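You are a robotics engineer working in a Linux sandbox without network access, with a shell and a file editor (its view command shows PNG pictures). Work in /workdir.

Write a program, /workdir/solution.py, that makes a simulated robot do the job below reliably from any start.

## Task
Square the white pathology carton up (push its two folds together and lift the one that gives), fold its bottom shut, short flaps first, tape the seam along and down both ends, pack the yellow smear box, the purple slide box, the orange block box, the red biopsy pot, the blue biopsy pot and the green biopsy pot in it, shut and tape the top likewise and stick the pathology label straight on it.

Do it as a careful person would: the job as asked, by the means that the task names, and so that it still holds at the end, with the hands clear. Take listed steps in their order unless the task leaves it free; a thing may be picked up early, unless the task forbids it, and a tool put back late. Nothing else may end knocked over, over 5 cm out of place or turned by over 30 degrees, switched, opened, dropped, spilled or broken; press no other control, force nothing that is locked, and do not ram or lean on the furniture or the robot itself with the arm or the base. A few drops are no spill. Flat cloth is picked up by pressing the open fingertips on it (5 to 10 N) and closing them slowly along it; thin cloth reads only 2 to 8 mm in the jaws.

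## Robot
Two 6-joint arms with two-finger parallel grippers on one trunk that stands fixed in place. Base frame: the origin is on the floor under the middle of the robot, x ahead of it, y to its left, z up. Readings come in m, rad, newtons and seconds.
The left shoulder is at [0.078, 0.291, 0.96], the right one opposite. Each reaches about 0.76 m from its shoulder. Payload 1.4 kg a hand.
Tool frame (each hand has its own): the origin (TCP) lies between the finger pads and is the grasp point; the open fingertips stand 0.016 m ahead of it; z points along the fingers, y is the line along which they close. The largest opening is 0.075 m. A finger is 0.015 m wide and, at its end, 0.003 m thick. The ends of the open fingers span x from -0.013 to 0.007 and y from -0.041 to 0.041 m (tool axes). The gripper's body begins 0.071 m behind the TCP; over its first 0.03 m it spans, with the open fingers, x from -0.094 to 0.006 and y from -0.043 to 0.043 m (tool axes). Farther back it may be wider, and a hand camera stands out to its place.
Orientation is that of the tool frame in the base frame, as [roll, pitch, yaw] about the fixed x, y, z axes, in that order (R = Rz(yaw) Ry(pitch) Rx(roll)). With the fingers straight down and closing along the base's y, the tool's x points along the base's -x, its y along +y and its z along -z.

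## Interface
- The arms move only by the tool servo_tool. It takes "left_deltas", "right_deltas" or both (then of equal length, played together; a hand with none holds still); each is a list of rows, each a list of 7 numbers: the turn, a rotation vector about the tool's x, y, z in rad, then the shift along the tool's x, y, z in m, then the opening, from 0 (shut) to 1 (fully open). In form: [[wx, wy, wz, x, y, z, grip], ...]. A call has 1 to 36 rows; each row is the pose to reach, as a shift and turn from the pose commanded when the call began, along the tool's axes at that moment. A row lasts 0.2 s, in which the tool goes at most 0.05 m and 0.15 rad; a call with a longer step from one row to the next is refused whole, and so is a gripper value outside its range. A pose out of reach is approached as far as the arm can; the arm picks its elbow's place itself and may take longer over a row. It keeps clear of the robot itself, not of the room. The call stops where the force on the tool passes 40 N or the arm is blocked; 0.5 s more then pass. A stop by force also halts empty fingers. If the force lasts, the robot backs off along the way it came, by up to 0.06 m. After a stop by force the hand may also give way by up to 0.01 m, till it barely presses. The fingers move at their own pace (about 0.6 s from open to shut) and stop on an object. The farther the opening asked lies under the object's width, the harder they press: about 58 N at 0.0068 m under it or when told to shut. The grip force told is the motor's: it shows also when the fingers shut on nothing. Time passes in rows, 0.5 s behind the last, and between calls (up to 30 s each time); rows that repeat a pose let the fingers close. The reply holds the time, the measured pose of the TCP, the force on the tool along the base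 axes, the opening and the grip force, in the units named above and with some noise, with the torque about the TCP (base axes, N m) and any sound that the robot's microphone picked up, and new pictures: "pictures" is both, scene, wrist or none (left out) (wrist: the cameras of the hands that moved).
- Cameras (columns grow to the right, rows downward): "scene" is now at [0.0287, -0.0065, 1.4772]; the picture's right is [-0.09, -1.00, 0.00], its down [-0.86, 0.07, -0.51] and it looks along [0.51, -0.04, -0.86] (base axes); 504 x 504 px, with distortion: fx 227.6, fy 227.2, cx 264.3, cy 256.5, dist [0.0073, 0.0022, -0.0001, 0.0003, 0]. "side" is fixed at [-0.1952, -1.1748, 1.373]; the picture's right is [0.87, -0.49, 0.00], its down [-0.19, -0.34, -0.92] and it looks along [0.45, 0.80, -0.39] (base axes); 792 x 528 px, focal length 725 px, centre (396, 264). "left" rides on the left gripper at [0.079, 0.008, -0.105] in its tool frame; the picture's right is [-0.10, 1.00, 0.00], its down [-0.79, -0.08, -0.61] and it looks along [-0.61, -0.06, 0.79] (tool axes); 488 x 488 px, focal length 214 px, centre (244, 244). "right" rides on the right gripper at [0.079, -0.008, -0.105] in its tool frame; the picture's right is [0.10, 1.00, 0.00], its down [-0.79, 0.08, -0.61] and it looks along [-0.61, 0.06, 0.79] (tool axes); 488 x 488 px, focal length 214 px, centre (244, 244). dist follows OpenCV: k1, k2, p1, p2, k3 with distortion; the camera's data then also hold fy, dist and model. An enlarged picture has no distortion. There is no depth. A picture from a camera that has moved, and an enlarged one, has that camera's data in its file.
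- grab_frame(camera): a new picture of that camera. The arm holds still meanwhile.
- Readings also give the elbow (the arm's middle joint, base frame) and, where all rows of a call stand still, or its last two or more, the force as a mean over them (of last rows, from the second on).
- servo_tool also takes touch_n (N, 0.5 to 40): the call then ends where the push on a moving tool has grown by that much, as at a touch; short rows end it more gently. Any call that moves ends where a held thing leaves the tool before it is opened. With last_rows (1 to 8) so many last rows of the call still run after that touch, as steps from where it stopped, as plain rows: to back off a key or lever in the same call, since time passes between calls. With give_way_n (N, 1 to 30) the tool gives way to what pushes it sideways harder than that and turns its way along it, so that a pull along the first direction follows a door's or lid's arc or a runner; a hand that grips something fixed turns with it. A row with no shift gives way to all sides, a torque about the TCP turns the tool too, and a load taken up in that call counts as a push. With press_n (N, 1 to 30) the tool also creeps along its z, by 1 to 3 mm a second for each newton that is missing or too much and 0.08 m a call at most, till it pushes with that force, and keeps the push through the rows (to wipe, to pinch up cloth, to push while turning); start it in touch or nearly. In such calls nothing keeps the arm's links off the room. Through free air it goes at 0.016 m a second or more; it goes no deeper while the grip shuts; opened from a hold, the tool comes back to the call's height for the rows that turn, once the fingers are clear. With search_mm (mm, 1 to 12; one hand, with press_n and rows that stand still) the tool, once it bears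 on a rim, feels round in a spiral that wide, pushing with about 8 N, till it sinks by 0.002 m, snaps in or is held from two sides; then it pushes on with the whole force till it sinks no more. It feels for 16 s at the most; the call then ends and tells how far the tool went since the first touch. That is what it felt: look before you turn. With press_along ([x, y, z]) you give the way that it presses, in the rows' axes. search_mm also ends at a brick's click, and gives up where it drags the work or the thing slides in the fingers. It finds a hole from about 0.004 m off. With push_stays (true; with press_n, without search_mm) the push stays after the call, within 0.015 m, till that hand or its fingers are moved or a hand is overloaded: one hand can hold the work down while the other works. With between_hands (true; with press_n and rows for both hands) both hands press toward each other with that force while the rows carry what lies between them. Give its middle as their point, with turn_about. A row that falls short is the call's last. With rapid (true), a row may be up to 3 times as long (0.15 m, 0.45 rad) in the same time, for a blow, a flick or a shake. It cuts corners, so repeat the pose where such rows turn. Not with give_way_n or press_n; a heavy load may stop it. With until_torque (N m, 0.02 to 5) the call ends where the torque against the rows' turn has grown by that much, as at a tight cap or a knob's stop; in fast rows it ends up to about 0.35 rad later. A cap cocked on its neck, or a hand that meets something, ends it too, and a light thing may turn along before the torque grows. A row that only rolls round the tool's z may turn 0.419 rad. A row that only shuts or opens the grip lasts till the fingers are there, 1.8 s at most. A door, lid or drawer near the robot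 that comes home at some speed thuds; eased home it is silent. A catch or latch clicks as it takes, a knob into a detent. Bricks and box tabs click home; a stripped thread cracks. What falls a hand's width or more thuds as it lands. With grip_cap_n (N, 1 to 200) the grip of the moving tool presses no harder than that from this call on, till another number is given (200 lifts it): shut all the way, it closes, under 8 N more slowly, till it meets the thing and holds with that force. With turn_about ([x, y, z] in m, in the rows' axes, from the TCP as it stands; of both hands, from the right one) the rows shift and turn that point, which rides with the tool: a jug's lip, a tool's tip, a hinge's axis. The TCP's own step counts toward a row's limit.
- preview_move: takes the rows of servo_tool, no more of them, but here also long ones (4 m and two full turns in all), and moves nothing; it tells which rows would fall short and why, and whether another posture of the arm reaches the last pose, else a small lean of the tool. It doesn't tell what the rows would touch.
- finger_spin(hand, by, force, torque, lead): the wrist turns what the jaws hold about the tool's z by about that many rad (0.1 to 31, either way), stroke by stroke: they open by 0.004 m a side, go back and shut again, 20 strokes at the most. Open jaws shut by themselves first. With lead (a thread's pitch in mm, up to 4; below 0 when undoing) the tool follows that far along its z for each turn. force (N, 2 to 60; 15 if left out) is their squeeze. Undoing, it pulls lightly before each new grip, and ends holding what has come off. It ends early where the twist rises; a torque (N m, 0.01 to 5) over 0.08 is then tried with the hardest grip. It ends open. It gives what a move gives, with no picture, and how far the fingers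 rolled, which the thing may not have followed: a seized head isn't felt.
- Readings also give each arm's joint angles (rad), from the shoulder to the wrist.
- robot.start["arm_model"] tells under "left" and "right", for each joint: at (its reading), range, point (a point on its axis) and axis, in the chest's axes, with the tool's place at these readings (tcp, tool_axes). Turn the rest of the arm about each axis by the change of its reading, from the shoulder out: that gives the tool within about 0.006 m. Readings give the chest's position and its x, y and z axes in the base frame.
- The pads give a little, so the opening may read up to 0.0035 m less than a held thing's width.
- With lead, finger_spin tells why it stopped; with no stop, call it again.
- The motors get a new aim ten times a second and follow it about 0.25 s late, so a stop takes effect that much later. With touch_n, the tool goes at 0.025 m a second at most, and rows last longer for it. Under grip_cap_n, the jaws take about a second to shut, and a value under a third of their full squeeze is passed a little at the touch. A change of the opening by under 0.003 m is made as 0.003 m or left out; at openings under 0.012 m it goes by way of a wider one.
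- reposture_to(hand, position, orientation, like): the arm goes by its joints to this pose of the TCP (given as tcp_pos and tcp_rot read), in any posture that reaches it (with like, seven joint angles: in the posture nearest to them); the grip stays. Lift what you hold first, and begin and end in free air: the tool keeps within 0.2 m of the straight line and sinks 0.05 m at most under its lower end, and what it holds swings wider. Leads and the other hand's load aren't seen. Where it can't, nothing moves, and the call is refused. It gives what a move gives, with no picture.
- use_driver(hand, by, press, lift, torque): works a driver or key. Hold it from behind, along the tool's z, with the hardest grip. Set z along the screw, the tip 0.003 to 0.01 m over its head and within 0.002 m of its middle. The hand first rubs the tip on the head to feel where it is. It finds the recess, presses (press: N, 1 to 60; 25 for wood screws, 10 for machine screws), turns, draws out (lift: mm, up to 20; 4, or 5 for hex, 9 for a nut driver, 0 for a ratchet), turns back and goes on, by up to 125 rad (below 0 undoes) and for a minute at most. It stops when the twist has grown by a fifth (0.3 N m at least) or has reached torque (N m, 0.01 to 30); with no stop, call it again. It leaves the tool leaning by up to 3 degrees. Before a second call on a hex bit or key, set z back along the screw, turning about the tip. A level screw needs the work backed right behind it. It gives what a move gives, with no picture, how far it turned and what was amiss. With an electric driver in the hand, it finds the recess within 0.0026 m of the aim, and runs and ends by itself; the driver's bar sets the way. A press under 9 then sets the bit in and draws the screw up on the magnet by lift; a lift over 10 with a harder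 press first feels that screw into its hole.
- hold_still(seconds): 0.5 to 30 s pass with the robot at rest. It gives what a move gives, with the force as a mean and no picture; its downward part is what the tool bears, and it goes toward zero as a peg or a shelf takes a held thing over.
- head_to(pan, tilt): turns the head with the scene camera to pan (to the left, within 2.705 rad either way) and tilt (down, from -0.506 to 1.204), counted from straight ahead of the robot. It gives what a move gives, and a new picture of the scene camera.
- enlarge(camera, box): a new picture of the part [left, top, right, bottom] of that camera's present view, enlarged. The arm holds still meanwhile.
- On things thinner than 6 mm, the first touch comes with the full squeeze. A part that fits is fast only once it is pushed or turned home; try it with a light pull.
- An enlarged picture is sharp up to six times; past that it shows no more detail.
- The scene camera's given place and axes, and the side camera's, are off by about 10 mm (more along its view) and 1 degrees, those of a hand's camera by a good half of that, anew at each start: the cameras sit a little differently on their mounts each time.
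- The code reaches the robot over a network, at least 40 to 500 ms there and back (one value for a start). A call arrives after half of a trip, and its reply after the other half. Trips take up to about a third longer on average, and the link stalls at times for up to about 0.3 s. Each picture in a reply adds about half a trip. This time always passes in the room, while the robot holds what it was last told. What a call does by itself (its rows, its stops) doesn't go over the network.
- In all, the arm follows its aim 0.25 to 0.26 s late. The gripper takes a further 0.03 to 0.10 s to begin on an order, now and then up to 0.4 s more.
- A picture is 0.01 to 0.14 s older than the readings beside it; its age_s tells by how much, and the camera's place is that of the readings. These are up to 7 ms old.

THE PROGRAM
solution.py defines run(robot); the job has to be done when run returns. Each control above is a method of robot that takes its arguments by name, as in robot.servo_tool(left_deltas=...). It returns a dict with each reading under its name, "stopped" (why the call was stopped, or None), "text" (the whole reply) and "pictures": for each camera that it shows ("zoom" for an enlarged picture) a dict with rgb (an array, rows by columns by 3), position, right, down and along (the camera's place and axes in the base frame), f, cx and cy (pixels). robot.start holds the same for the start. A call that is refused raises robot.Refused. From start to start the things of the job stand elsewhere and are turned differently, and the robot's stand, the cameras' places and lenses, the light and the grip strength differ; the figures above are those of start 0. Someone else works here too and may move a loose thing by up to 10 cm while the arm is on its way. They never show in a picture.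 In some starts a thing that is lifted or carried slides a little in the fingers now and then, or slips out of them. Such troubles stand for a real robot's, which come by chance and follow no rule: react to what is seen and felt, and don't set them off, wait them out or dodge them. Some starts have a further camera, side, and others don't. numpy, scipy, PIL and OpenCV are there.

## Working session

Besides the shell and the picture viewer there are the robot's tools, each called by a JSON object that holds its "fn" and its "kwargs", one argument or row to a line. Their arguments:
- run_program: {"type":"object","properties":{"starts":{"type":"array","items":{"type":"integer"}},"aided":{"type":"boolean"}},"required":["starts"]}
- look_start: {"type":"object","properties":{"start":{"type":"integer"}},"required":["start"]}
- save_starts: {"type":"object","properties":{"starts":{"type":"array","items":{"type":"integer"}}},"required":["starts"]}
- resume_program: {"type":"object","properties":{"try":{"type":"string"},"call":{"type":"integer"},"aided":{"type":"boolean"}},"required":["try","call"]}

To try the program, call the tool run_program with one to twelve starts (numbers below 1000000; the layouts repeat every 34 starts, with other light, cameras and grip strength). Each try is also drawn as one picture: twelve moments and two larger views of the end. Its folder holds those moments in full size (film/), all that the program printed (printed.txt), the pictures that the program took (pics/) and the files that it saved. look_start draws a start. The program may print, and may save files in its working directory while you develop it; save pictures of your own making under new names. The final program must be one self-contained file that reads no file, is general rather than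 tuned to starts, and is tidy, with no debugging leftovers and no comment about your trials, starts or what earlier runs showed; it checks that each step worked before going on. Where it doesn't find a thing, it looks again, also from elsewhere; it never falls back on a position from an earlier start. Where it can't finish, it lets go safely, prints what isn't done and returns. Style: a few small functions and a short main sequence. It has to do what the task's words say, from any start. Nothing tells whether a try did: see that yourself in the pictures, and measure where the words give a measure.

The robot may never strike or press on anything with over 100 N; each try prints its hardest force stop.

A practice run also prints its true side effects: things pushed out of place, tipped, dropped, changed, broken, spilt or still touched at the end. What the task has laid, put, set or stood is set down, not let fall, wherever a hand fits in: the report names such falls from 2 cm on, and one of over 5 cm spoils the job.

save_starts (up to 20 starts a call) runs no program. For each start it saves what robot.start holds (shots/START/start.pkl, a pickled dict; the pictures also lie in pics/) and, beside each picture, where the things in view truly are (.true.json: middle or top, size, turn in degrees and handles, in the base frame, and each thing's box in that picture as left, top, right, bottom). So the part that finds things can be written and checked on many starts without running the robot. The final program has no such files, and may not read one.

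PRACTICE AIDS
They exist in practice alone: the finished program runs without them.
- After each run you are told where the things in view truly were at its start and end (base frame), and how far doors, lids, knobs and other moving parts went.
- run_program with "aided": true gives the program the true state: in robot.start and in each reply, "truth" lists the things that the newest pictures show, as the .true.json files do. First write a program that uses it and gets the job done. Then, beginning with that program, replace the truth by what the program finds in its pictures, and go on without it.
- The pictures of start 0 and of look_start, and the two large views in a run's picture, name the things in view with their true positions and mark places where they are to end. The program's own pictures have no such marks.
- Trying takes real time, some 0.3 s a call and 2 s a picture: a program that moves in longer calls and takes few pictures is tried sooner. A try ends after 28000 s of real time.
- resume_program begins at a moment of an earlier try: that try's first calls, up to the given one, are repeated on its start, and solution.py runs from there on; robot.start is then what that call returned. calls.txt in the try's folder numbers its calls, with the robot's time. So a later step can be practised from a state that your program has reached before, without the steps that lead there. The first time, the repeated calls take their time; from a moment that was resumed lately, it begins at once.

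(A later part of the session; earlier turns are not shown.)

```bash
cd /workdir && cat src/b_eyes.py && sed -n 1,270p src/b_scene.py
```

```text
# ---------------------------------------------------------------- pictures

BASE = np.zeros(3), np.eye(3)


def outline(*polygons):
    """The sides of polygons, as segments."""
    return np.concatenate([np.stack([p, np.roll(p, -1, 0)], 1) for p in map(np.asarray, polygons)])


def rectangle(centre, a, b):
    return np.asarray(centre) + np.array([[-1, -1], [1, -1], [1, 1], [-1, 1]]) @ np.array([a, b])


def circle(centre, radius, axes=np.eye(3), count=24):
    angles = np.arange(count) * 360 / count
    return centre + radius * np.column_stack([cosd(angles), sind(angles)]) @ axes.T[:2]


class View:
    """A picture and its camera. mount is the camera's own shift and turn; blind holds the spheres that cover the arms."""

    def __init__(self, picture, mount, blind=beads(), carrier=BASE):
        p, R = carrier
        self.given = R.T @ (picture['position'] - p), R.T @ np.column_stack([picture[k] for k in ('right', 'down', 'along')])
        self.focal = np.array([picture['f'], picture.get('fy', picture['f'])])
        self.centre = np.array([picture['cx'], picture['cy']]) - 0.5
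        self.rgb, self.blind = picture['rgb'].astype(np.float32), blind
        self.tone = cv2.GaussianBlur(np.log(self.rgb + 15), (0, 0), 0.8)
        self.place(mount, carrier)

    def place(self, mount, carrier=BASE):
        (eye, axes), (p, R) = self.given, carrier
        self.eye, self.axes = p + R @ (eye + axes @ mount[:3]), R @ axes @ turn(mount[3:])

    def project(self, points):
        local = (points - self.eye) @ self.axes
        return self.centre + self.focal * local[..., :2] / local[..., 2:]

    def on_level(self, pixels, z):
        rays = np.concatenate([(pixels - self.centre) / self.focal, np.ones(np.shape(pixels)[:-1] + (1,))], -1) @ self.axes.T
        return self.eye + rays * (z - self.eye[2]) / rays[..., 2:]

    def pixel_size(self, point):
        return (point - self.eye) @ self.axes[:, 2] / self.focal[0]

    def sample(self, image, pixels, border=cv2.BORDER_REPLICATE):
        flat = pixels.reshape(len(pixels), -1, 2).astype(np.float32)
        return cv2.remap(image, flat, None, cv2.INTER_LINEAR, borderMode=border).reshape(pixels.shape[:-1] + image.shape[2:])

    def shows(self, points, panels=np.zeros((0, 4, 3))):
        """Which points lie in the picture, and behind neither an arm nor one of these parallelograms."""
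        pixels, rays = self.project(points), points - self.eye
        seen = ((pixels > 3) & (pixels < np.array(self.rgb.shape[1::-1]) - 4)).all(-1) & (rays @ self.axes[:, 2] > 0.03)
        far, spheres = np.linalg.norm(rays, axis=1)[:, None], self.blind[:, :3] - self.eye
        along = rays @ spheres.T / far
        seen &= ~(((spheres ** 2).sum(1) - along ** 2 < self.blind[:, 3] ** 2) & (along > 0.04) & (along < far + self.blind[:, 3])).any(1)
        for corner, a, _, b in panels:
            basis = np.linalg.inv(np.column_stack([a - corner, b - corner, unit(np.cross(a - corner, b - corner))]))
            start, step = basis @ (self.eye - corner), rays @ basis.T
            t = -start[2] / step[:, 2]
            hit = start[:2] + t[:, None] * step[:, :2]
            seen &= ~((t > 0) & (t < 1 - 0.004 / far[:, 0]) & ((hit > -0.01) & (hit < 1.01)).all(1))
        return seen

    def marks(self, segments, panels):
        """Visible places on the segments: their segment, how far along it they lie, and the normal in the picture."""
        ends = self.project(segments)
        runs = ends[:, 1] - ends[:, 0]
        lengths = np.linalg.norm(runs, axis=1) + 1e-9
        counts = np.ceil(lengths.clip(0, 900) / 9).astype(int)
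        index = np.repeat(np.arange(len(segments)), counts)
        share = np.concatenate([(np.arange(n) + 0.5) / n for n in counts])[:, None]
        seen = self.shows(between(segments, index, share), panels)
        return index[seen], share[seen], (runs / lengths[:, None])[index[seen]] @ np.array([[0, 1], [-1, 0]])

    def edges(self, pixels, normals, reach):
        """For each place, how many pixels along its normal the best edge lies, and how strong that is."""
        steps = np.arange(-reach - 2, reach + 3)
        across = pixels[:, None] + steps[:, None] * normals[:, None]
        profile = np.mean([self.sample(self.tone, across + k * normals[:, None, ::-1] * [1, -1]) for k in (-2, 0, 2)], 0)
        slope = np.linalg.norm(profile[:, 2:] - profile[:, :-2], axis=-1)
        before, here, after = slope[:, :-2], slope[:, 1:-1], slope[:, 2:]
        best = ((here >= before) * (here >= after) * np.sqrt(here) * np.exp(-(steps[2:-2] / reach) ** 2)).argmax(1)
        before, here, after = (a[np.arange(len(best)), best] for a in (before, here, after))
        peak = (here >= before) & (here >= after)
        return best - reach + peak * 0.5 * (after - before) / (np.abs(2 * here - before - after) + 1e-6), here * peak

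    def support(self, segments, panels, part):
        """How many places on a part of a wire model lie on clear edges, less half of those that do not."""
        index, share, normals = self.marks(segments[part], panels)
        if not len(index):
            return 0
        strength = self.edges(self.project(between(segments[part], index, share)), normals, 2)[1]
        return (np.clip(strength / 0.15, 0, 1.2) - 0.2).sum()

    def search(self, shape, guess, span, swing):
        """The place (x, y, angle, ...) within span and swing of the guess where most of a wire model lies on edges."""
        step = max(0.004, span / 24)
        blur = step / self.pixel_size(np.r_[guess[:2], 0.8])
        dx, dy = (cv2.Sobel(self.tone, -1, *order) / 4 for order in ((1, 0), (0, 1)))
        maps = [np.clip(np.linalg.norm(dx * cosd(a) + dy * sind(a), axis=-1) / 0.08 - 0.4, 0, 1) *
                (np.linalg.norm(dx * cosd(a) + dy * sind(a), axis=-1) > 1.8 * np.linalg.norm(dx * sind(a) - dy * cosd(a), axis=-1))
                for a in range(0, 180, 15)]
        maps = np.array([cv2.GaussianBlur(cv2.dilate(cv2.medianBlur(m.astype(np.float32), 3), np.ones((1 + int(blur),) * 2)), (0, 0), blur / 2) for m in maps])
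        maps[:, [0, -1]] = maps[:, :, [0, -1]] = 0
        line = np.arange(-span, span + step / 2, step)
        shifts = np.stack(np.meshgrid(line, line, [0]), -1).reshape(-1, 1, 3)
        found = []
        for angle in guess[2] + np.arange(-swing, swing + 1, 3):
            values = np.r_[guess[:2], angle, guess[3:]]
            segments, panels = shape(values)
            index, share, normals = self.marks(segments, panels)
            pixels = np.clip(self.project(between(segments, index, share) + shifts).round().astype(int), 0, np.array(maps.shape[:0:-1]) - 1)
            scores = maps[np.round(bearing(normals.T) / 15).astype(int) % 12, pixels[..., 1], pixels[..., 0]].sum(1) / (len(index) + 20)
            values[:2] += shifts[scores.argmax(), 0, :2]
            found.append((scores.max(), values))
        return max(found, key=lambda pair: pair[0])[1]


def between(segments, index, share):
    return segments[index, 0] * (1 - share) + segments[index, 1] * share


def fit(shape, guess, spread, views, reaches=(10, 6, 4, 3)):
    """Draw a wire model onto the edges in the views. Gives its values, and for each segment its places seen and those found."""
    values, spread = np.array(guess, float), np.array(spread, float)
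    for reach in reaches:
        segments, panels = shape(values)
        marks = [(view, *view.marks(segments, panels)) for view in views]
        marks = [mark for mark in marks if len(mark[1])]
        if not marks:
            return values, np.zeros(len(segments)), np.zeros(len(segments))
        wanted, strength = np.hstack([view.edges(view.project(between(segments, i, s)), n, reach) for view, i, s, n in marks])

        def across(x):
            segments = shape(x)[0]
            return np.concatenate([(view.project(between(segments, i, s)) * n).sum(1) for view, i, s, n in marks])

        slopes = np.column_stack([across(values + 0.01 * d) - across(values - 0.01 * d) for d in np.diag(spread)]) / 0.02
        trust, step = np.clip(strength / 0.06 - 0.5, 0, 1), np.zeros(len(values))
        for scale in np.geomspace(reach, reach / 4, 6):
            weighted = slopes.T * trust / (1 + ((wanted - slopes @ step) / scale) ** 2) ** 2 / 4
            step = np.linalg.solve(weighted @ slopes + np.eye(len(step)), weighted @ wanted + (guess - values) / spread)
        values = values + step * spread
    index = np.concatenate([mark[1] for mark in marks])
    found = (trust > 0.2) & (np.abs(wanted - slopes @ step) < 2)
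    return values, np.bincount(index, minlength=len(segments)), np.bincount(index, found, len(segments))


# ---------------------------------------------------------------- the things

NO_PANELS = np.zeros((0, 4, 3))
FAR, LEFT, NEAR, RIGHT = range(4)
GUN = {'roll': (0.128, 0.026, 0.052, 0.052, 0.03), 'nose': (0.2, -0.024, 0.048, 0.024, 0.03), 'handle': (0.005, 0, 0.07, 0.011, 0.015)}
TAPE_HUE = 30
UPTURNED, UPRIGHT, LYING = TABLE + 0.177, TABLE + 0.1025, TABLE + 0.153
ITEMS = {'yellow smear box': (50, (0.08, 0.04, 0.022)), 'purple slide box': (270, (0.082, 0.034, 0.03)),
         'orange block box': (23, (0.062, 0.046, 0.034)), 'red biopsy pot': (0, (0.042, 0.042, 0.042)),
         'blue biopsy pot': (218, (0.042, 0.042, 0.042)), 'green biopsy pot': (138, (0.042, 0.042, 0.042))}


class Pose:
    """A place with level axes U and V, turned by angle."""

    def __init__(self, centre, angle, height):
        self.top, self.angle = np.r_[centre[:2], height], angle
        self.axes = yawed(angle)
        self.U, self.V, _ = self.axes.T

    @property
    def values(self):
        return np.r_[self.top[:2], self.angle]

    def at(self, u, v, z):
        return self.top + self.axes @ (u, v, z)

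    def moved(self, u, v, z=0, angle=0):
        return Pose(self.at(u, v, 0), self.angle + angle, self.top[2] + z)

    def raised(self, height):
        return Pose(self.top, self.angle, height)

    def off(self, other):
        return np.linalg.norm(self.top - other.top) + 0.002 * abs(wrap(self.angle - other.angle))

    def block(self, u, v, low, high):
        return self.at(0, 0, (low + high) / 2), self.axes, np.array([u, v, (high - low) / 2])

    def spread(self, points):
        return self.top + np.asarray(points) @ self.axes.T


def grid(*lines):
    return np.stack(np.meshgrid(*lines), -1).reshape(-1, len(lines))


def patch(u, v, z=0):
    return grid(np.linspace(-u, u, 9), np.linspace(-v, v, 9), [z])


STANDING = patch(0.0765, 0.1115)


def poses_spread(places, points):
    """The points as they lie for each of many places (x, y, angle)."""
    return places[:, None] * [1, 1, 0] + points @ turn(np.radians(-places[:, 2:]) * Z)


def placed(values, height, segments, panels=NO_PANELS):
    pose = Pose(values, values[2], height)
    return pose.spread(segments), pose.spread(panels)


def cuboid(top, height):
    return np.array([top] + [[a, b, b - height * Z, a - height * Z] for a, b in outline(top)])


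def flat_wire(values):
    """The upper flaps of the flat carton, which may gape by an angle: U runs from its bottom flaps to its top flaps, V along its walls."""
    raised = 0.15 * np.array([0, 1 - cosd(values[3]), sind(values[3])])
    flaps = [np.array([(0.054 * s, v, 0.0125), (0.1265 * s, v, 0.0125), (0.1265 * s, w, z), (0.054 * s, w, z)]) + np.outer([1, 1, w < 0, w < 0], raised)
             for s in (-1, 1) for v, w, z in ((0.038, 0.183, 0.0075), (0.032, -0.183, 0.0125))]
    return placed(values, TABLE, np.vstack([outline(flap)[:3] for flap in flaps]))


def finger_wire():
    """The open fingers' outline as their own camera sees it, in the tool's axes."""
    inner = [(-0.04, 0.0388, -0.0245), (-0.0108, 0.0388, 0.016), (0.005, 0.0388, 0.016)]
    outer = [(0.005, 0.0409, 0.016), (0.006, 0.045, -0.0115), (0.006, 0.0525, -0.03)]
    finger = np.vstack([outline(inner)[:2], outline(outer)[:2]])
    return np.vstack([finger, finger * [1, -1, 1]]), NO_PANELS


def carton_wire(values, height):
    """The squared carton, from its rim's middle (its upper wall's when it lies, open end to the robot), skew and four flap angles."""
    skew, flaps = values[3], values[4:]
    rim = rectangle((0, 0, 0), 0.0765 * np.array([cosd(skew), sind(skew), 0]), (0, 0.1115, 0))[[1, 2, 3, 0]]
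    drop = (0.177 if height == LYING else height - TABLE) * Z
    panels = []
    for a, b, angle in zip(rim, np.roll(rim, -1, 0), flaps):
        run = unit(b - a)
        out = 0.076 * (cosd(angle) * Z + sind(angle) * np.cross(Z, run))
        panels += [[a + 0.003 * run, a + 0.003 * run + out, b - 0.003 * run + out, b - 0.003 * run], [a, a - drop, b - drop, b]]
    panels = np.array(panels)
    if height == LYING:
        panels = (panels - rim[:2].mean(0) + 0.0505 * Z) @ turn([0, np.pi / 2, 0]) + 0.0765 * (cosd(skew) - 1) * Z
    return placed(values, height, outline(*panels), panels)


def item_wire(values, size):
    top = rectangle((0, 0, 0), (size[0] / 2, 0, 0), (0, size[1] / 2, 0))
    if size[0] == size[1]:
        rings = [circle(-z * Z, r, count=16) for z, r in ((0, 0.021), (0.011, 0.021), (0.042, 0.0195))]
        inside = [rectangle(-0.021 * Z, 0.0205 * yawed(a)[0], 0.021 * Z) for a in (0, 45, 90, 135)]
        return placed(values * [1, 1, 0], TABLE + 0.004 + size[2], outline(*rings), inside)
    return placed(values, TABLE + 0.004 + size[2], outline(*cuboid(top, size[2])), cuboid(top, size[2]))


def item_block(item, size):
    return item.block(size[0] / 2, size[1] / 2, -size[2], 0)


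def gun_wire(values):
    """The tape gun, from the middle of its handle: U points to the roller, and the roll is on the side of V."""
    rings = [circle(np.array([0.128, 0.026, 0.028]), r) for r in (0.054, 0.037)] + [circle(np.array([0.235, -0.034, 0.028]), 0.012, count=8)]
    return placed(values, TABLE + 0.029, outline(rectangle((0.007, 0, 0.013), (0.0645, 0, 0), (0, 0.0105, 0)), *rings))


def held_gun_wire():
    """The tape gun from any side, in its own axes: the roll, its hub, the handle and the tape that runs to the roller."""
    roll, handle = circle(np.array([0.128, 0.026, 0]), 0.055, count=20), rectangle((0.007, 0, 0), (0.0645, 0, 0), (0, 0.0105, 0))
    sides = np.array([[a - z * Z, b - z * Z, b + z * Z, a + z * Z] for ring, z in ((roll, 0.024), (handle, 0.014)) for a, b in outline(ring)])
    tape = rectangle((0.18, -0.037, 0), (0.05, -0.009, 0), 0.024 * Z)
    hub = circle(np.array([0.128, 0.026, 0.025]), 0.037)
    return np.vstack([outline(roll - 0.024 * Z, roll + 0.024 * Z, hub, *sides[-4:]), outline(tape)[::2]]), sides


def label_wire(values):
    """The label, whose free end points against U, and its feeder."""
    label, feeder = rectangle((0, 0, 0), (0.057, 0, 0), (0, 0.038, 0)), cuboid(rectangle((0.029, 0, -0.0015), (0.054, 0, 0), (0, 0.0585, 0)), 0.072)
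    sides = outline(*feeder[1:]).reshape(4, 4, 2, 3)[:, 1:3].reshape(-1, 2, 3)
    return placed(values, TABLE + 0.075, np.vstack([outline(label), outline(feeder[0])[:3], sides]), np.vstack([[label], feeder]))


def hued(rgb, hue, within=14, least=0.42):
    h, s, v = np.moveaxis(cv2.cvtColor(rgb.reshape(1, -1, 3) / 255, cv2.COLOR_RGB2HSV).reshape(rgb.shape), -1, 0)
    return (np.abs(wrap(h - hue)) < within) & (s > least) & (v > 0.18)


def pale(rgb):
    """Pixels of the carton's colour."""
    return (rgb.min(-1) > 0.84 * rgb.max(-1)) & (rgb[..., 0] > 0.94 * rgb[..., 1]) & (rgb.max(-1) > 95)


class Scene:
    """What the head camera shows, and where the things were last seen."""
    CELL = 0.004
    GRID = np.stack(np.meshgrid(np.arange(0.1, 1.0, CELL), np.arange(-0.85, 0.85, CELL), [0], indexing='ij'), -1)[:, :, 0]

    def __init__(self, bot):
        self.bot = bot
        self.mounts, self.gains = ({camera: np.full(size, value) for camera in ('scene', *HANDS)} for size, value in ((6, 0.0), (3, 1.0)))
        self.box = self.gun = self.label = self.rest = self.hold = None
        self.items, self.gape, self.pried = {}, 0, False

    def view(self, picture, camera='scene', carrier=BASE):
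        blind = np.vstack([np.column_stack(arm.body(arm.q)) + [0, 0, 0, 0.004 if h == camera else 0.01] for h, arm in self.bot.arm.items()])
        return View(dict(picture, rgb=picture['rgb'] * self.gains[camera]), self.mounts[camera], blind, carrier)

    def hand_view(self, h):
        arm = self.bot.arm[h]
        view = self.view(self.bot.call('grab_frame', camera=h)['pictures'][h], h, arm.reading)
        view.place(self.mounts[h], (arm.pos, arm.rot))
        return view

    def look(self, point, size, pan=None):
        """An enlarged picture of so many metres round a point."""
        way = np.asarray(point) - [0, 0, 1.48]
        tilt = min(1.2, np.arctan2(-way[2], np.hypot(*way[:2]) - 0.03))
        whole = self.view(self.bot.call('head_to', pan=float(np.radians(bearing(way)) if pan is None else pan), tilt=float(tilt))['pictures']['scene'])
        half = min(size / 2 / whole.pixel_size(point), len(whole.rgb) / 2 - 1)
        middle = np.clip(whole.project(np.array(point)), half, len(whole.rgb) - half)
        box = np.r_[middle - half, middle + half].astype(int).tolist()
        return self.view(self.bot.call('enlarge', camera='scene', box=box)['pictures']['zoom'])

    def plan(self, view, z):
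        """The picture as seen from above, for things of this height."""
        return view.sample(view.rgb, view.project(self.GRID + z * Z), cv2.BORDER_CONSTANT)

    def cells(self, points):
        return np.round((points[..., :2] - self.GRID[0, 0, :2]) / self.CELL).astype(np.int32)

    def depth(self, mask):
        """How deep each cell lies in the mask."""
        inner, outer = (cv2.distanceTransform(m.astype(np.uint8), cv2.DIST_L2, 5) for m in (mask > 0, mask == 0))
        return self.CELL * (inner - outer)

    def room(self, points, firm, avoid):
        """How far the points keep from what stands on the table and from the blocks to avoid; the firm ones also from its edge."""
        i, j = np.moveaxis(np.clip(self.cells(points), 0, np.array(self.free.shape) - 1), -1, 0)
        gaps = [self.free[i, j], self.inside[i, j] + np.where(firm, 0.035, 1), *(distance(points, block) for block in avoid)]
        return np.min(gaps, axis=(0, -1))

    def lack(self, places, points):
        """For places (x, y, angle) of a thing that covers these points of the table, how much room is wanting."""
        gun = [self.bot.things[name] for name in GUN if name in self.bot.things]
        firm = (np.abs(points[:, 1]) < 0.5 * points[:, 1].max()) | (np.abs(points[:, 0]) < 0.04)
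        return (0.035 - self.room(poses_spread(places, points + (TABLE + 0.025) * Z), firm, gun)).clip(0)

    def spot(self, wanted, points=STANDING, swing=0, weight=8):
        """The pose next to the wanted one that has room for a thing."""
        line = np.arange(-0.15, 0.151, 0.01)
        offsets = grid(line, line, np.arange(-swing, swing + 1, 5))
        cost = 12 * ((offsets * [1.3, 1, 0.0025]) ** 2).sum(1) + weight * self.lack(wanted.values + offsets, points)
        values = wanted.values + offsets[cost.argmin()]
        return Pose(values, values[2], wanted.top[2])

    def calibrate(self):
        """Find how the head camera sits on its mount from the outline of the robot's own platform, and its colour cast."""
        views = [self.look([0.1, y, 0.85], 0.9, pan) for y, pan in ((0.25, 1.3), (-0.25, -1.3), (0, 0))]

        def platform(mount):
            for view in views:
                view.place(mount)
            return outline(rectangle((0.0426, 0, 0.854), (0.1216, 0, 0), (0, 0.4354, 0))), NO_PANELS

        self.mounts['scene'], seen, found = fit(platform, np.zeros(6), [0.02] * 3 + [0.03] * 3, views, (24, 16, 10, 6, 3, 3))
        if found.sum() < 0.5 * seen.sum():
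            raise Trouble('the head camera cannot be calibrated')
        middle = self.plan(views[-1], TABLE)[70:150, 100:320]
        self.gains['scene'] = np.array([137, 168, 157]) / np.median(middle[hued(middle, 145, 45, 0.09)], 0)

    def lookouts(self, h, flat):
        """Tool poses of all kinds from which a hand's camera sees the flat carton."""
        arm, chance, postures = self.bot.arm[h], np.random.default_rng(0), []
        for yaw, pitch, tilt, far in chance.uniform((-110, -15, -55, 0.24), (110, 75, 55, 0.36), (500, 4)):
            R = lean(*yawed(yaw).T[:2], pitch, tilt)
            eye = flat.top - far * R @ [-0.5, 0, 0.86]
            q = arm.chain.solve(eye - R @ [0.079, 0, -0.105], R) if eye[2] > TABLE + 0.15 else None
            if q is not None and arm.chain.slack(q) > 0.1 and self.bot.clearance(h, q, 1) > 0.04:
                postures.append(q)
        chosen = postures[:1]
        while len(chosen) < 14:
            chosen.append(max(postures, key=lambda q: np.linalg.norm((chosen - q) * [2, 2, 2, 1.4, 1.4, 1], axis=1).min()))
        return [arm.chain.pose(q) for q in sorted(chosen, key=lambda q: q[5])]

    def calibrate_hand(self, h):
        """Find the offsets of an arm's joints and base from its camera's pictures of the flat carton and of its own fingers."""
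        arm, flat, shots = self.bot.arm[h], self.box, []
        for p, R in self.lookouts(h, flat):
            with contextlib.suppress(NoWay):
                self.bot.travel(h, p, R, 1)
                self.bot.go(h, rest=0)
                shots.append((self.hand_view(h), arm.q))
        self.bot.park()
        bare, values = copy.copy(shots[0][0]), np.zeros(12)
        bare.blind = beads()

        def fingers(shift):
            bare.place(np.r_[shift, values[9:]])
            return finger_wire()

        def carton(values):
            for view, q in shots:
                p, R = arm.told.pose(q + values[:6])
                view.place(np.r_[shift, values[9:]], (p + values[6:9], R))
            return flat_wire(np.r_[flat.values, 0])

        for _ in range(2):
            shift = fit(fingers, np.zeros(3), [0.005] * 3, [bare], (16, 10, 6, 4, 3))[0]
            values, seen, found = fit(carton, np.zeros(12), [0.012] * 3 + [0.04] * 3 + [0.01, 0.01, 0.004] + [0.008] * 3,
                                      [view for view, _ in shots], (24, 24, 16, 10, 6, 4, 3))
        dev('hand', h, shots, shift, values, found.sum() / seen.sum())
        if self.find_flat().off(flat) > 0.006 or found.sum() < 0.45 * seen.sum():
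            raise Trouble(f'the {h} arm cannot be calibrated')
        arm.correct(values[:6], values[6:9])
        self.mounts[h] = np.r_[shift, values[9:]]
```

```bash
cd /workdir && sed -n 271,540p src/b_scene.py
```

```text
        white = np.median([view.sample(view.rgb, view.project(flat.spread(patch(0.06, 0.1)))) for view, _ in shots], (0, 1))
        self.gains[h] = self.gains[h] * white.mean() / white

    def patches(self, mask, size):
        """The middles of the patches on the table that fill a square of this size best."""
        fill = cv2.blur((mask & self.table).astype(np.float32), (round(size / self.CELL) | 1,) * 2)
        fill = cv2.GaussianBlur(fill, (0, 0), 1.5)
        for _ in range(3):
            middle = self.GRID.reshape(-1, 3)[fill.argmax()]
            if fill.max() > 0.15:
                yield middle[:2]
            fill[np.linalg.norm(self.GRID - middle, axis=-1) < size + 0.03] = 0

    def close_up(self, view, wire, pose):
        """A thing's pose as an arm has it, from a picture of its own camera; None if it is not there."""
        def raised(values):
            return [part + values[3] * Z for part in wire(values[:3])]

        fits = [fit(raised, view.search(raised, np.r_[pose.values, up], 0.016, 3), [0.008, 0.008, 3, 0.008], [view], (9, 6, 4, 3)) for up in (-0.008, 0, 0.008)]
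        values, seen, found = max(fits, key=lambda result: 2 * result[2].sum() - result[1].sum())
        dev('fit', 'close', view, raised, values, seen, found)
        if found.sum() > 0.72 * (seen.sum() + 4) and abs(values[3]) < 0.022:
            return Pose(values, values[2], pose.top[2] + values[3])

    def locate(self, name, wire, size, last, hints, proves, spread=()):
        """Fit a wire model where the thing was last; else at the hints from a wide picture, then again with the hands aside."""
        def guesses():
            if last is not None:
                yield last
            for pan in (0, -0.5, 0.5):
                view = self.look([0.45, 0, TABLE], 1.6, pan)
                for hint in hints(view):
                    yield view.search(wire, *hint)
                self.bot.park()

        for guess in guesses():
            view = self.look(wire(guess)[0].mean((0, 1)), size)
            values, seen, found = fit(wire, view.search(wire, guess, 0.028, 9), [0.01, 0.01, 4, *spread], [view], (7, 4, 3))
            dev("fit", name, view, wire, values, seen, found)
            values = proves(view, values, found.sum() / (seen.sum() + 4))
            if values is not None:
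                return values
        raise Unseen(f'the {name} is not seen')

    def find_flat(self):
        def hints(view):
            plan = self.plan(view, TABLE)
            return [(np.r_[p, 0, 0], 0.06, 90) for p in self.patches(pale(plan) & (plan.max(-1) > 140) & self.near, 0.25)]

        def proves(view, values, share):
            if self.box is None:
                ways = [values, values + [0, 0, 180, 0]]
                values = min(ways, key=lambda way: view.sample(view.tone, view.project(flat_wire(way)[0][::3].reshape(2, 4, 3).mean(1))).sum())
            elif share < 0.9 and self.pried:
                fits = [fit(flat_wire, view.search(flat_wire, np.r_[self.box.values, gape], 0.1, 24), [0.01, 0.01, 4, 0.2 + min(gape, 4)], [view], (7, 4, 3))
                        for gape in (0, 5, 10, 16, 24, 33, 44, 56, 70)]
                values, seen, found = max(fits, key=lambda result: 2 * result[2].sum() - result[1].sum())
                dev("fit", "gape", view, flat_wire, values, seen, found)
                share = found.sum() / (seen.sum() + 4)
            return values if share > 0.65 else None

        values = self.locate('flat carton', flat_wire, 0.55, self.box and np.r_[self.box.values, self.gape], hints, proves, [0.2 + min(self.gape, 4)])
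        self.gape = values[3] * (values[3] > 2)
        return self.expect_box(Pose(values, wrap(values[2]), TABLE))

    def find_box(self, *doubtful):
        """The squared carton, with its skew and the angles of its flaps; the doubtful flaps are looked for at every angle."""
        height = self.box.top[2]
        guess = np.r_[self.box.values, self.skew, self.flaps]

        def wire(values):
            return carton_wire(values, height)

        def hints(view):
            middles = [view.on_level(view.project(np.r_[p, TABLE]), (height + TABLE) / 2 + 0.02)
                       for p in self.patches(pale(self.plan(view, TABLE)) & (self.free > 0), 0.2)]
            return [(np.r_[p[:2], guess[2:]], 0.08, 87) for p in middles[:2]] + [(guess, 0.11, 45)]

        def proves(view, values, share):
            for k in 4 + np.array(doubtful if share > 0.6 else range(-1, 4), int):
                tried = np.arange(-36, 37, 2) if k == 3 else np.arange(-18, 20 if height == LYING else 110, 3)
                part = slice(None) if k == 3 else slice(8 * k - 32, 8 * k - 29)
                scores = [view.support(*wire(np.r_[values[:k], a, values[k + 1:]]), part) for a in tried]
                values[k] = tried[np.argmax((np.array(scores) + 3) * (1 + (k > 3) * np.exp(-((tried - guess[k]) / 12) ** 2)))]
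            values, seen, found = fit(wire, values, [0.005, 0.005, 2, 2, 3, 3, 3, 3], [view], (4, 3))
            dev("fit", "carton2", view, wire, values, seen, found)
            return values if found.sum() > 0.6 * (seen.sum() + 10) else None

        values = self.locate('carton', wire, 0.46, guess, hints, proves, (3, 6, 6, 6, 6))
        return self.expect_box(Pose(values, values[2], height), values[3], values[4:])

    def shows_box(self, box, flaps):
        """Whether the carton is found this way up, with its flaps about so."""
        self.expect_box(box, 0, flaps)
        with contextlib.suppress(Unseen):
            self.find_box()
            return np.abs(self.flaps - flaps).max() < 35
        return False

    def shows_tape(self):
        """Whether tape lies along the seam and down the end that faces the camera."""
        box = self.find_box()
        view, across = self.look(box.top, 0.4), [-0.012, 0, 0.012]
        parts = grid(across, np.linspace(-0.1, 0.1, 21), [0.003]), grid(across, [0.112], np.linspace(-0.025, -0.006, 8))
        shares = [self.coloured(view, box.spread(points), TAPE_HUE) for points in parts]
        dev('tape', view, shares)
        return shares[0] > 0.75 and shares[1] > 0.5

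    def box_close_up(self):
        return self.close_up(self.hand_view('left'), lambda values: carton_wire(np.r_[values, self.skew, self.flaps], self.box.top[2]), self.box)

    def expect_box(self, box, skew=0, flaps=(0, 0, 0, 0)):
        self.box, self.skew, self.flaps = box, skew, np.array(flaps, float)
        standing = 0.08, 0.113, -0.18, 0.004 + 0.076 * cosd(min(flaps))
        self.bot.things['carton'] = box.block(*{TABLE: (0.127, 0.186, 0, 0.012 + 0.15 * sind(self.gape)), LYING: (0.127, 0.113, -0.16, 0.003)}.get(box.top[2], standing))
        return box

    def expect_flap(self, flap, angle):
        self.flaps[flap] = angle
        self.expect_box(self.box, self.skew, self.flaps)

    def find_gun(self):
        def hints(view):
            hubs = self.patches(hued(self.plan(view, TABLE + 0.057), 0), 0.06)
            return [(np.r_[hub - (yawed(a) @ [0.128, 0.026, 0])[:2], a], 0.05, 24) for hub in list(hubs)[:1]
                    for a in [max(range(-180, 180, 6), key=lambda a: self.coloured(view, Pose(hub, a, TABLE + 0.04).spread(patch(0.06, 0.008) - [0.12, 0.026, 0]), 0))]]

        def proves(view, values, share):
            return values if share > 0.6 and self.coloured(view, Pose(values, values[2], TABLE + 0.042).spread(patch(0.05, 0.006)), 0) > 0.4 else None

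        values = self.locate('tape gun', gun_wire, 0.42, self.gun and self.gun.values, hints, proves)
        return self.expect_gun(Pose(values, values[2], TABLE + 0.029))

    def sight_gun(self, place, axes):
        """Where the middle of the held gun's handle is in the tool's axes, and how the gun's axes lie in them."""
        arm = self.bot.arm['right']

        def hold(values):
            lie = axes.T @ turn(values[3:])
            return axes.T @ values[:3] - place * lie[:, 0], lie

        def wire(values):
            middle, lie = hold(values)
            return [arm.pos + (middle + part @ lie.T) @ arm.rot.T for part in held_gun_wire()]

        with arm.bare():
            view = self.look(wire(np.zeros(6))[0].mean((0, 1)), 0.4)
        fits = [fit(wire, (along, 0, depth, 0, droop, 0), [0.005, 0.004, 0.006, 0.02, 0.06, 0.025], [view], (12, 8, 6, 4, 3))
                for along, depth, droop in grid([-0.012, 0, 0.012], [-0.02, -0.007, 0.007, 0.02], [-0.05, 0.08, 0.2])]
        values, seen, found = max(fits, key=lambda result: result[2].sum())
        dev('fit', 'held', view, wire, values, seen, found)
        if found.sum() < 0.5 * (seen.sum() + 4):
            raise Trouble('the tape gun is not in the hand')
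        return hold(values)

    def expect_gun(self, gun):
        self.gun = gun
        for name, (u, v, length, width, top) in GUN.items():
            self.bot.things[name] = gun.moved(u, v).block(length, width, -0.03, top)
        return gun

    def find_label(self):
        def hints(view):
            return [(np.r_[p, 0], 0.08, 180) for p in self.patches(self.plan(view, TABLE + 0.06).max(-1) < 80, 0.15)]

        values = self.locate('label', label_wire, 0.42, self.label and self.label.values, hints, lambda view, values, share: values if share > 0.65 else None)
        return self.expect_label(Pose(values, values[2], TABLE + 0.075))

    def sight_label(self, tip, along, slope):
        """By how much the label in the hand is shifted and turned from hanging straight from the tip at this slope."""
        axes = frame(cosd(slope) * along - sind(slope) * Z, np.cross(Z, along))
        side = np.array([(0.038, up, ahead) for ahead, up in ((-0.015, -0.0015), (0.023, 0.002), (0.061, 0.002), (0.099, 0))])
        rim = outline(np.vstack([side, side[::-1] * [-1, 1, 1]]))

        def wire(values):
            return tip + values[:3] + rim @ (turn(values[3:]) @ axes).T, NO_PANELS

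        view = self.look(tip + 0.04 * axes[:, 2], 0.3)
        fits = [fit(wire, np.r_[shift, 0, 0, 0], [0.006] * 3 + [0.05] * 3, [view], (14, 9, 6, 4, 3)) for shift in grid(*[[-0.007, 0, 0.007]] * 2, [0])]
        values, seen, found = max(fits, key=lambda result: result[2].sum())
        dev('fit', 'held', view, wire, values, seen, found)
        if found.sum() > 0.7 * (seen.sum() + 4):
            return values[:3], values[3:]
        if self.shows_label():
            raise Trouble('the label has not come off its feeder')
        return np.zeros((2, 3))

    def shows_label(self):
        """Whether the label lies on its feeder."""
        view, points = self.look(self.label.top, 0.3), self.label.spread(patch(0.04, 0.03))
        white = view.sample(view.rgb, view.project(points))[view.shows(points)].min(-1) > 110
        dev('say', 'white', white.sum(), len(white))
        return white.sum() > 0.4 * (len(white) + 4)

    def find_stuck_label(self):
        box = self.find_box()
        guess = box.moved(-0.034, 0, 0.0025, 90)

        def wire(values):
            return placed(values, guess.top[2], outline(rectangle((0, 0, 0), (0.057, 0, 0), (0, 0.038, 0))))

        values = self.locate('stuck label', wire, 0.25, guess.values, lambda view: [], lambda view, values, share: values if share > 0.6 else None)
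        return Pose(values, values[2], guess.top[2])

    def expect_label(self, label):
        self.label, self.bot.things['feeder'] = label, label.moved(0.015, 0).block(0.07, 0.06, -0.075, 0)
        return label

    def find_item(self, name):
        hue, size = ITEMS[name]
        top, last = TABLE + 0.004 + size[2], self.items.get(name)

        def hints(view):
            mask = hued(self.plan(view, top), hue, 11 + hue / 20, 0.35 if hue in (0, 138) else 0.2) & self.near
            mask &= distance(self.GRID + top * Z, self.gun.moved(0.09, 0.016).block(0.155, 0.063, -1, 1)) > 0.02
            return [(np.r_[p, 0], 0.024, 90 * (size[0] > size[1])) for p in self.patches(mask, size[1] + 0.01)]

        def proves(view, values, share):
            return values if share > 0.52 and self.coloured(view, Pose(values, values[2], top).spread(0.45 * patch(*size[:2])), hue) > 0.25 else None

        values = self.locate(name, lambda values: item_wire(values, size), 0.36, last and last.values, hints, proves)
        return self.expect_item(name, Pose(values, values[2] * (size[0] > size[1]), top))

    def item_close_up(self, name):
        """A thing's pose from the left hand's camera, which also tells where its neighbours stand now."""
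        view, found = self.hand_view('left'), {}
        for other, (_, size) in ITEMS.items():
            if other == name or other in self.bot.things and np.linalg.norm(self.items[other].top - self.items[name].top) < 0.13:
                found[other] = self.close_up(view, lambda values: item_wire(values, size), self.items[other])
                self.bot.things[other] = item_block(found[other] or self.items[other], size)
        return found[name]

    def expect_item(self, name, item):
        self.items[name], self.bot.things[name] = item, item_block(item, ITEMS[name][1])
        return item

    def coloured(self, view, points, hue):
        """How many of the points that show have this hue."""
        seen = view.shows(points)
        return hued(view.sample(view.rgb, view.project(points)), hue, 11 + hue / 20, 0.35 if hue in (0, 138) else 0.12)[seen].sum() / (seen.sum() + 4)

    def survey(self):
        """Find the table, the things of the job, and what else stands on it."""
        view = self.look([0.45, 0, TABLE], 1.8, 0)
        plan = self.plan(view, TABLE)
        green = cv2.morphologyEx((hued(plan, 155, 28, 0.1) & ~hued(plan, 155, 28, 0.4)).astype(np.uint8), cv2.MORPH_OPEN, np.ones((3, 3)))
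        parts = cv2.connectedComponents(green)[1]
        green = (parts == 1 + np.bincount(parts.ravel())[1:].argmax()).astype(np.uint8)
        self.table = cv2.fillConvexPoly(np.zeros_like(green), cv2.convexHull(cv2.findNonZero(green)), 1) > 0
        self.near = self.GRID[..., 0] < 0.72
        self.find_flat()
        self.home = self.find_gun()
        self.find_label()
        for name in ITEMS:
            self.find_item(name)
        for name in ('carton', *GUN):
            centre, axes, half = self.bot.things[name]
            corners = centre + (np.array(list(np.ndindex(2, 2, 2))) * 2 - 1) * (half + (0.006 if name == 'carton' else 0.016)) @ axes.T
            cv2.fillConvexPoly(green, cv2.convexHull(self.cells(view.on_level(view.project(corners), TABLE))[:, ::-1].copy()), 1)
        self.free = self.depth(cv2.morphologyEx(green, cv2.MORPH_CLOSE, np.ones((3, 3))) | ~self.table)
        self.inside = self.depth(self.table)
```

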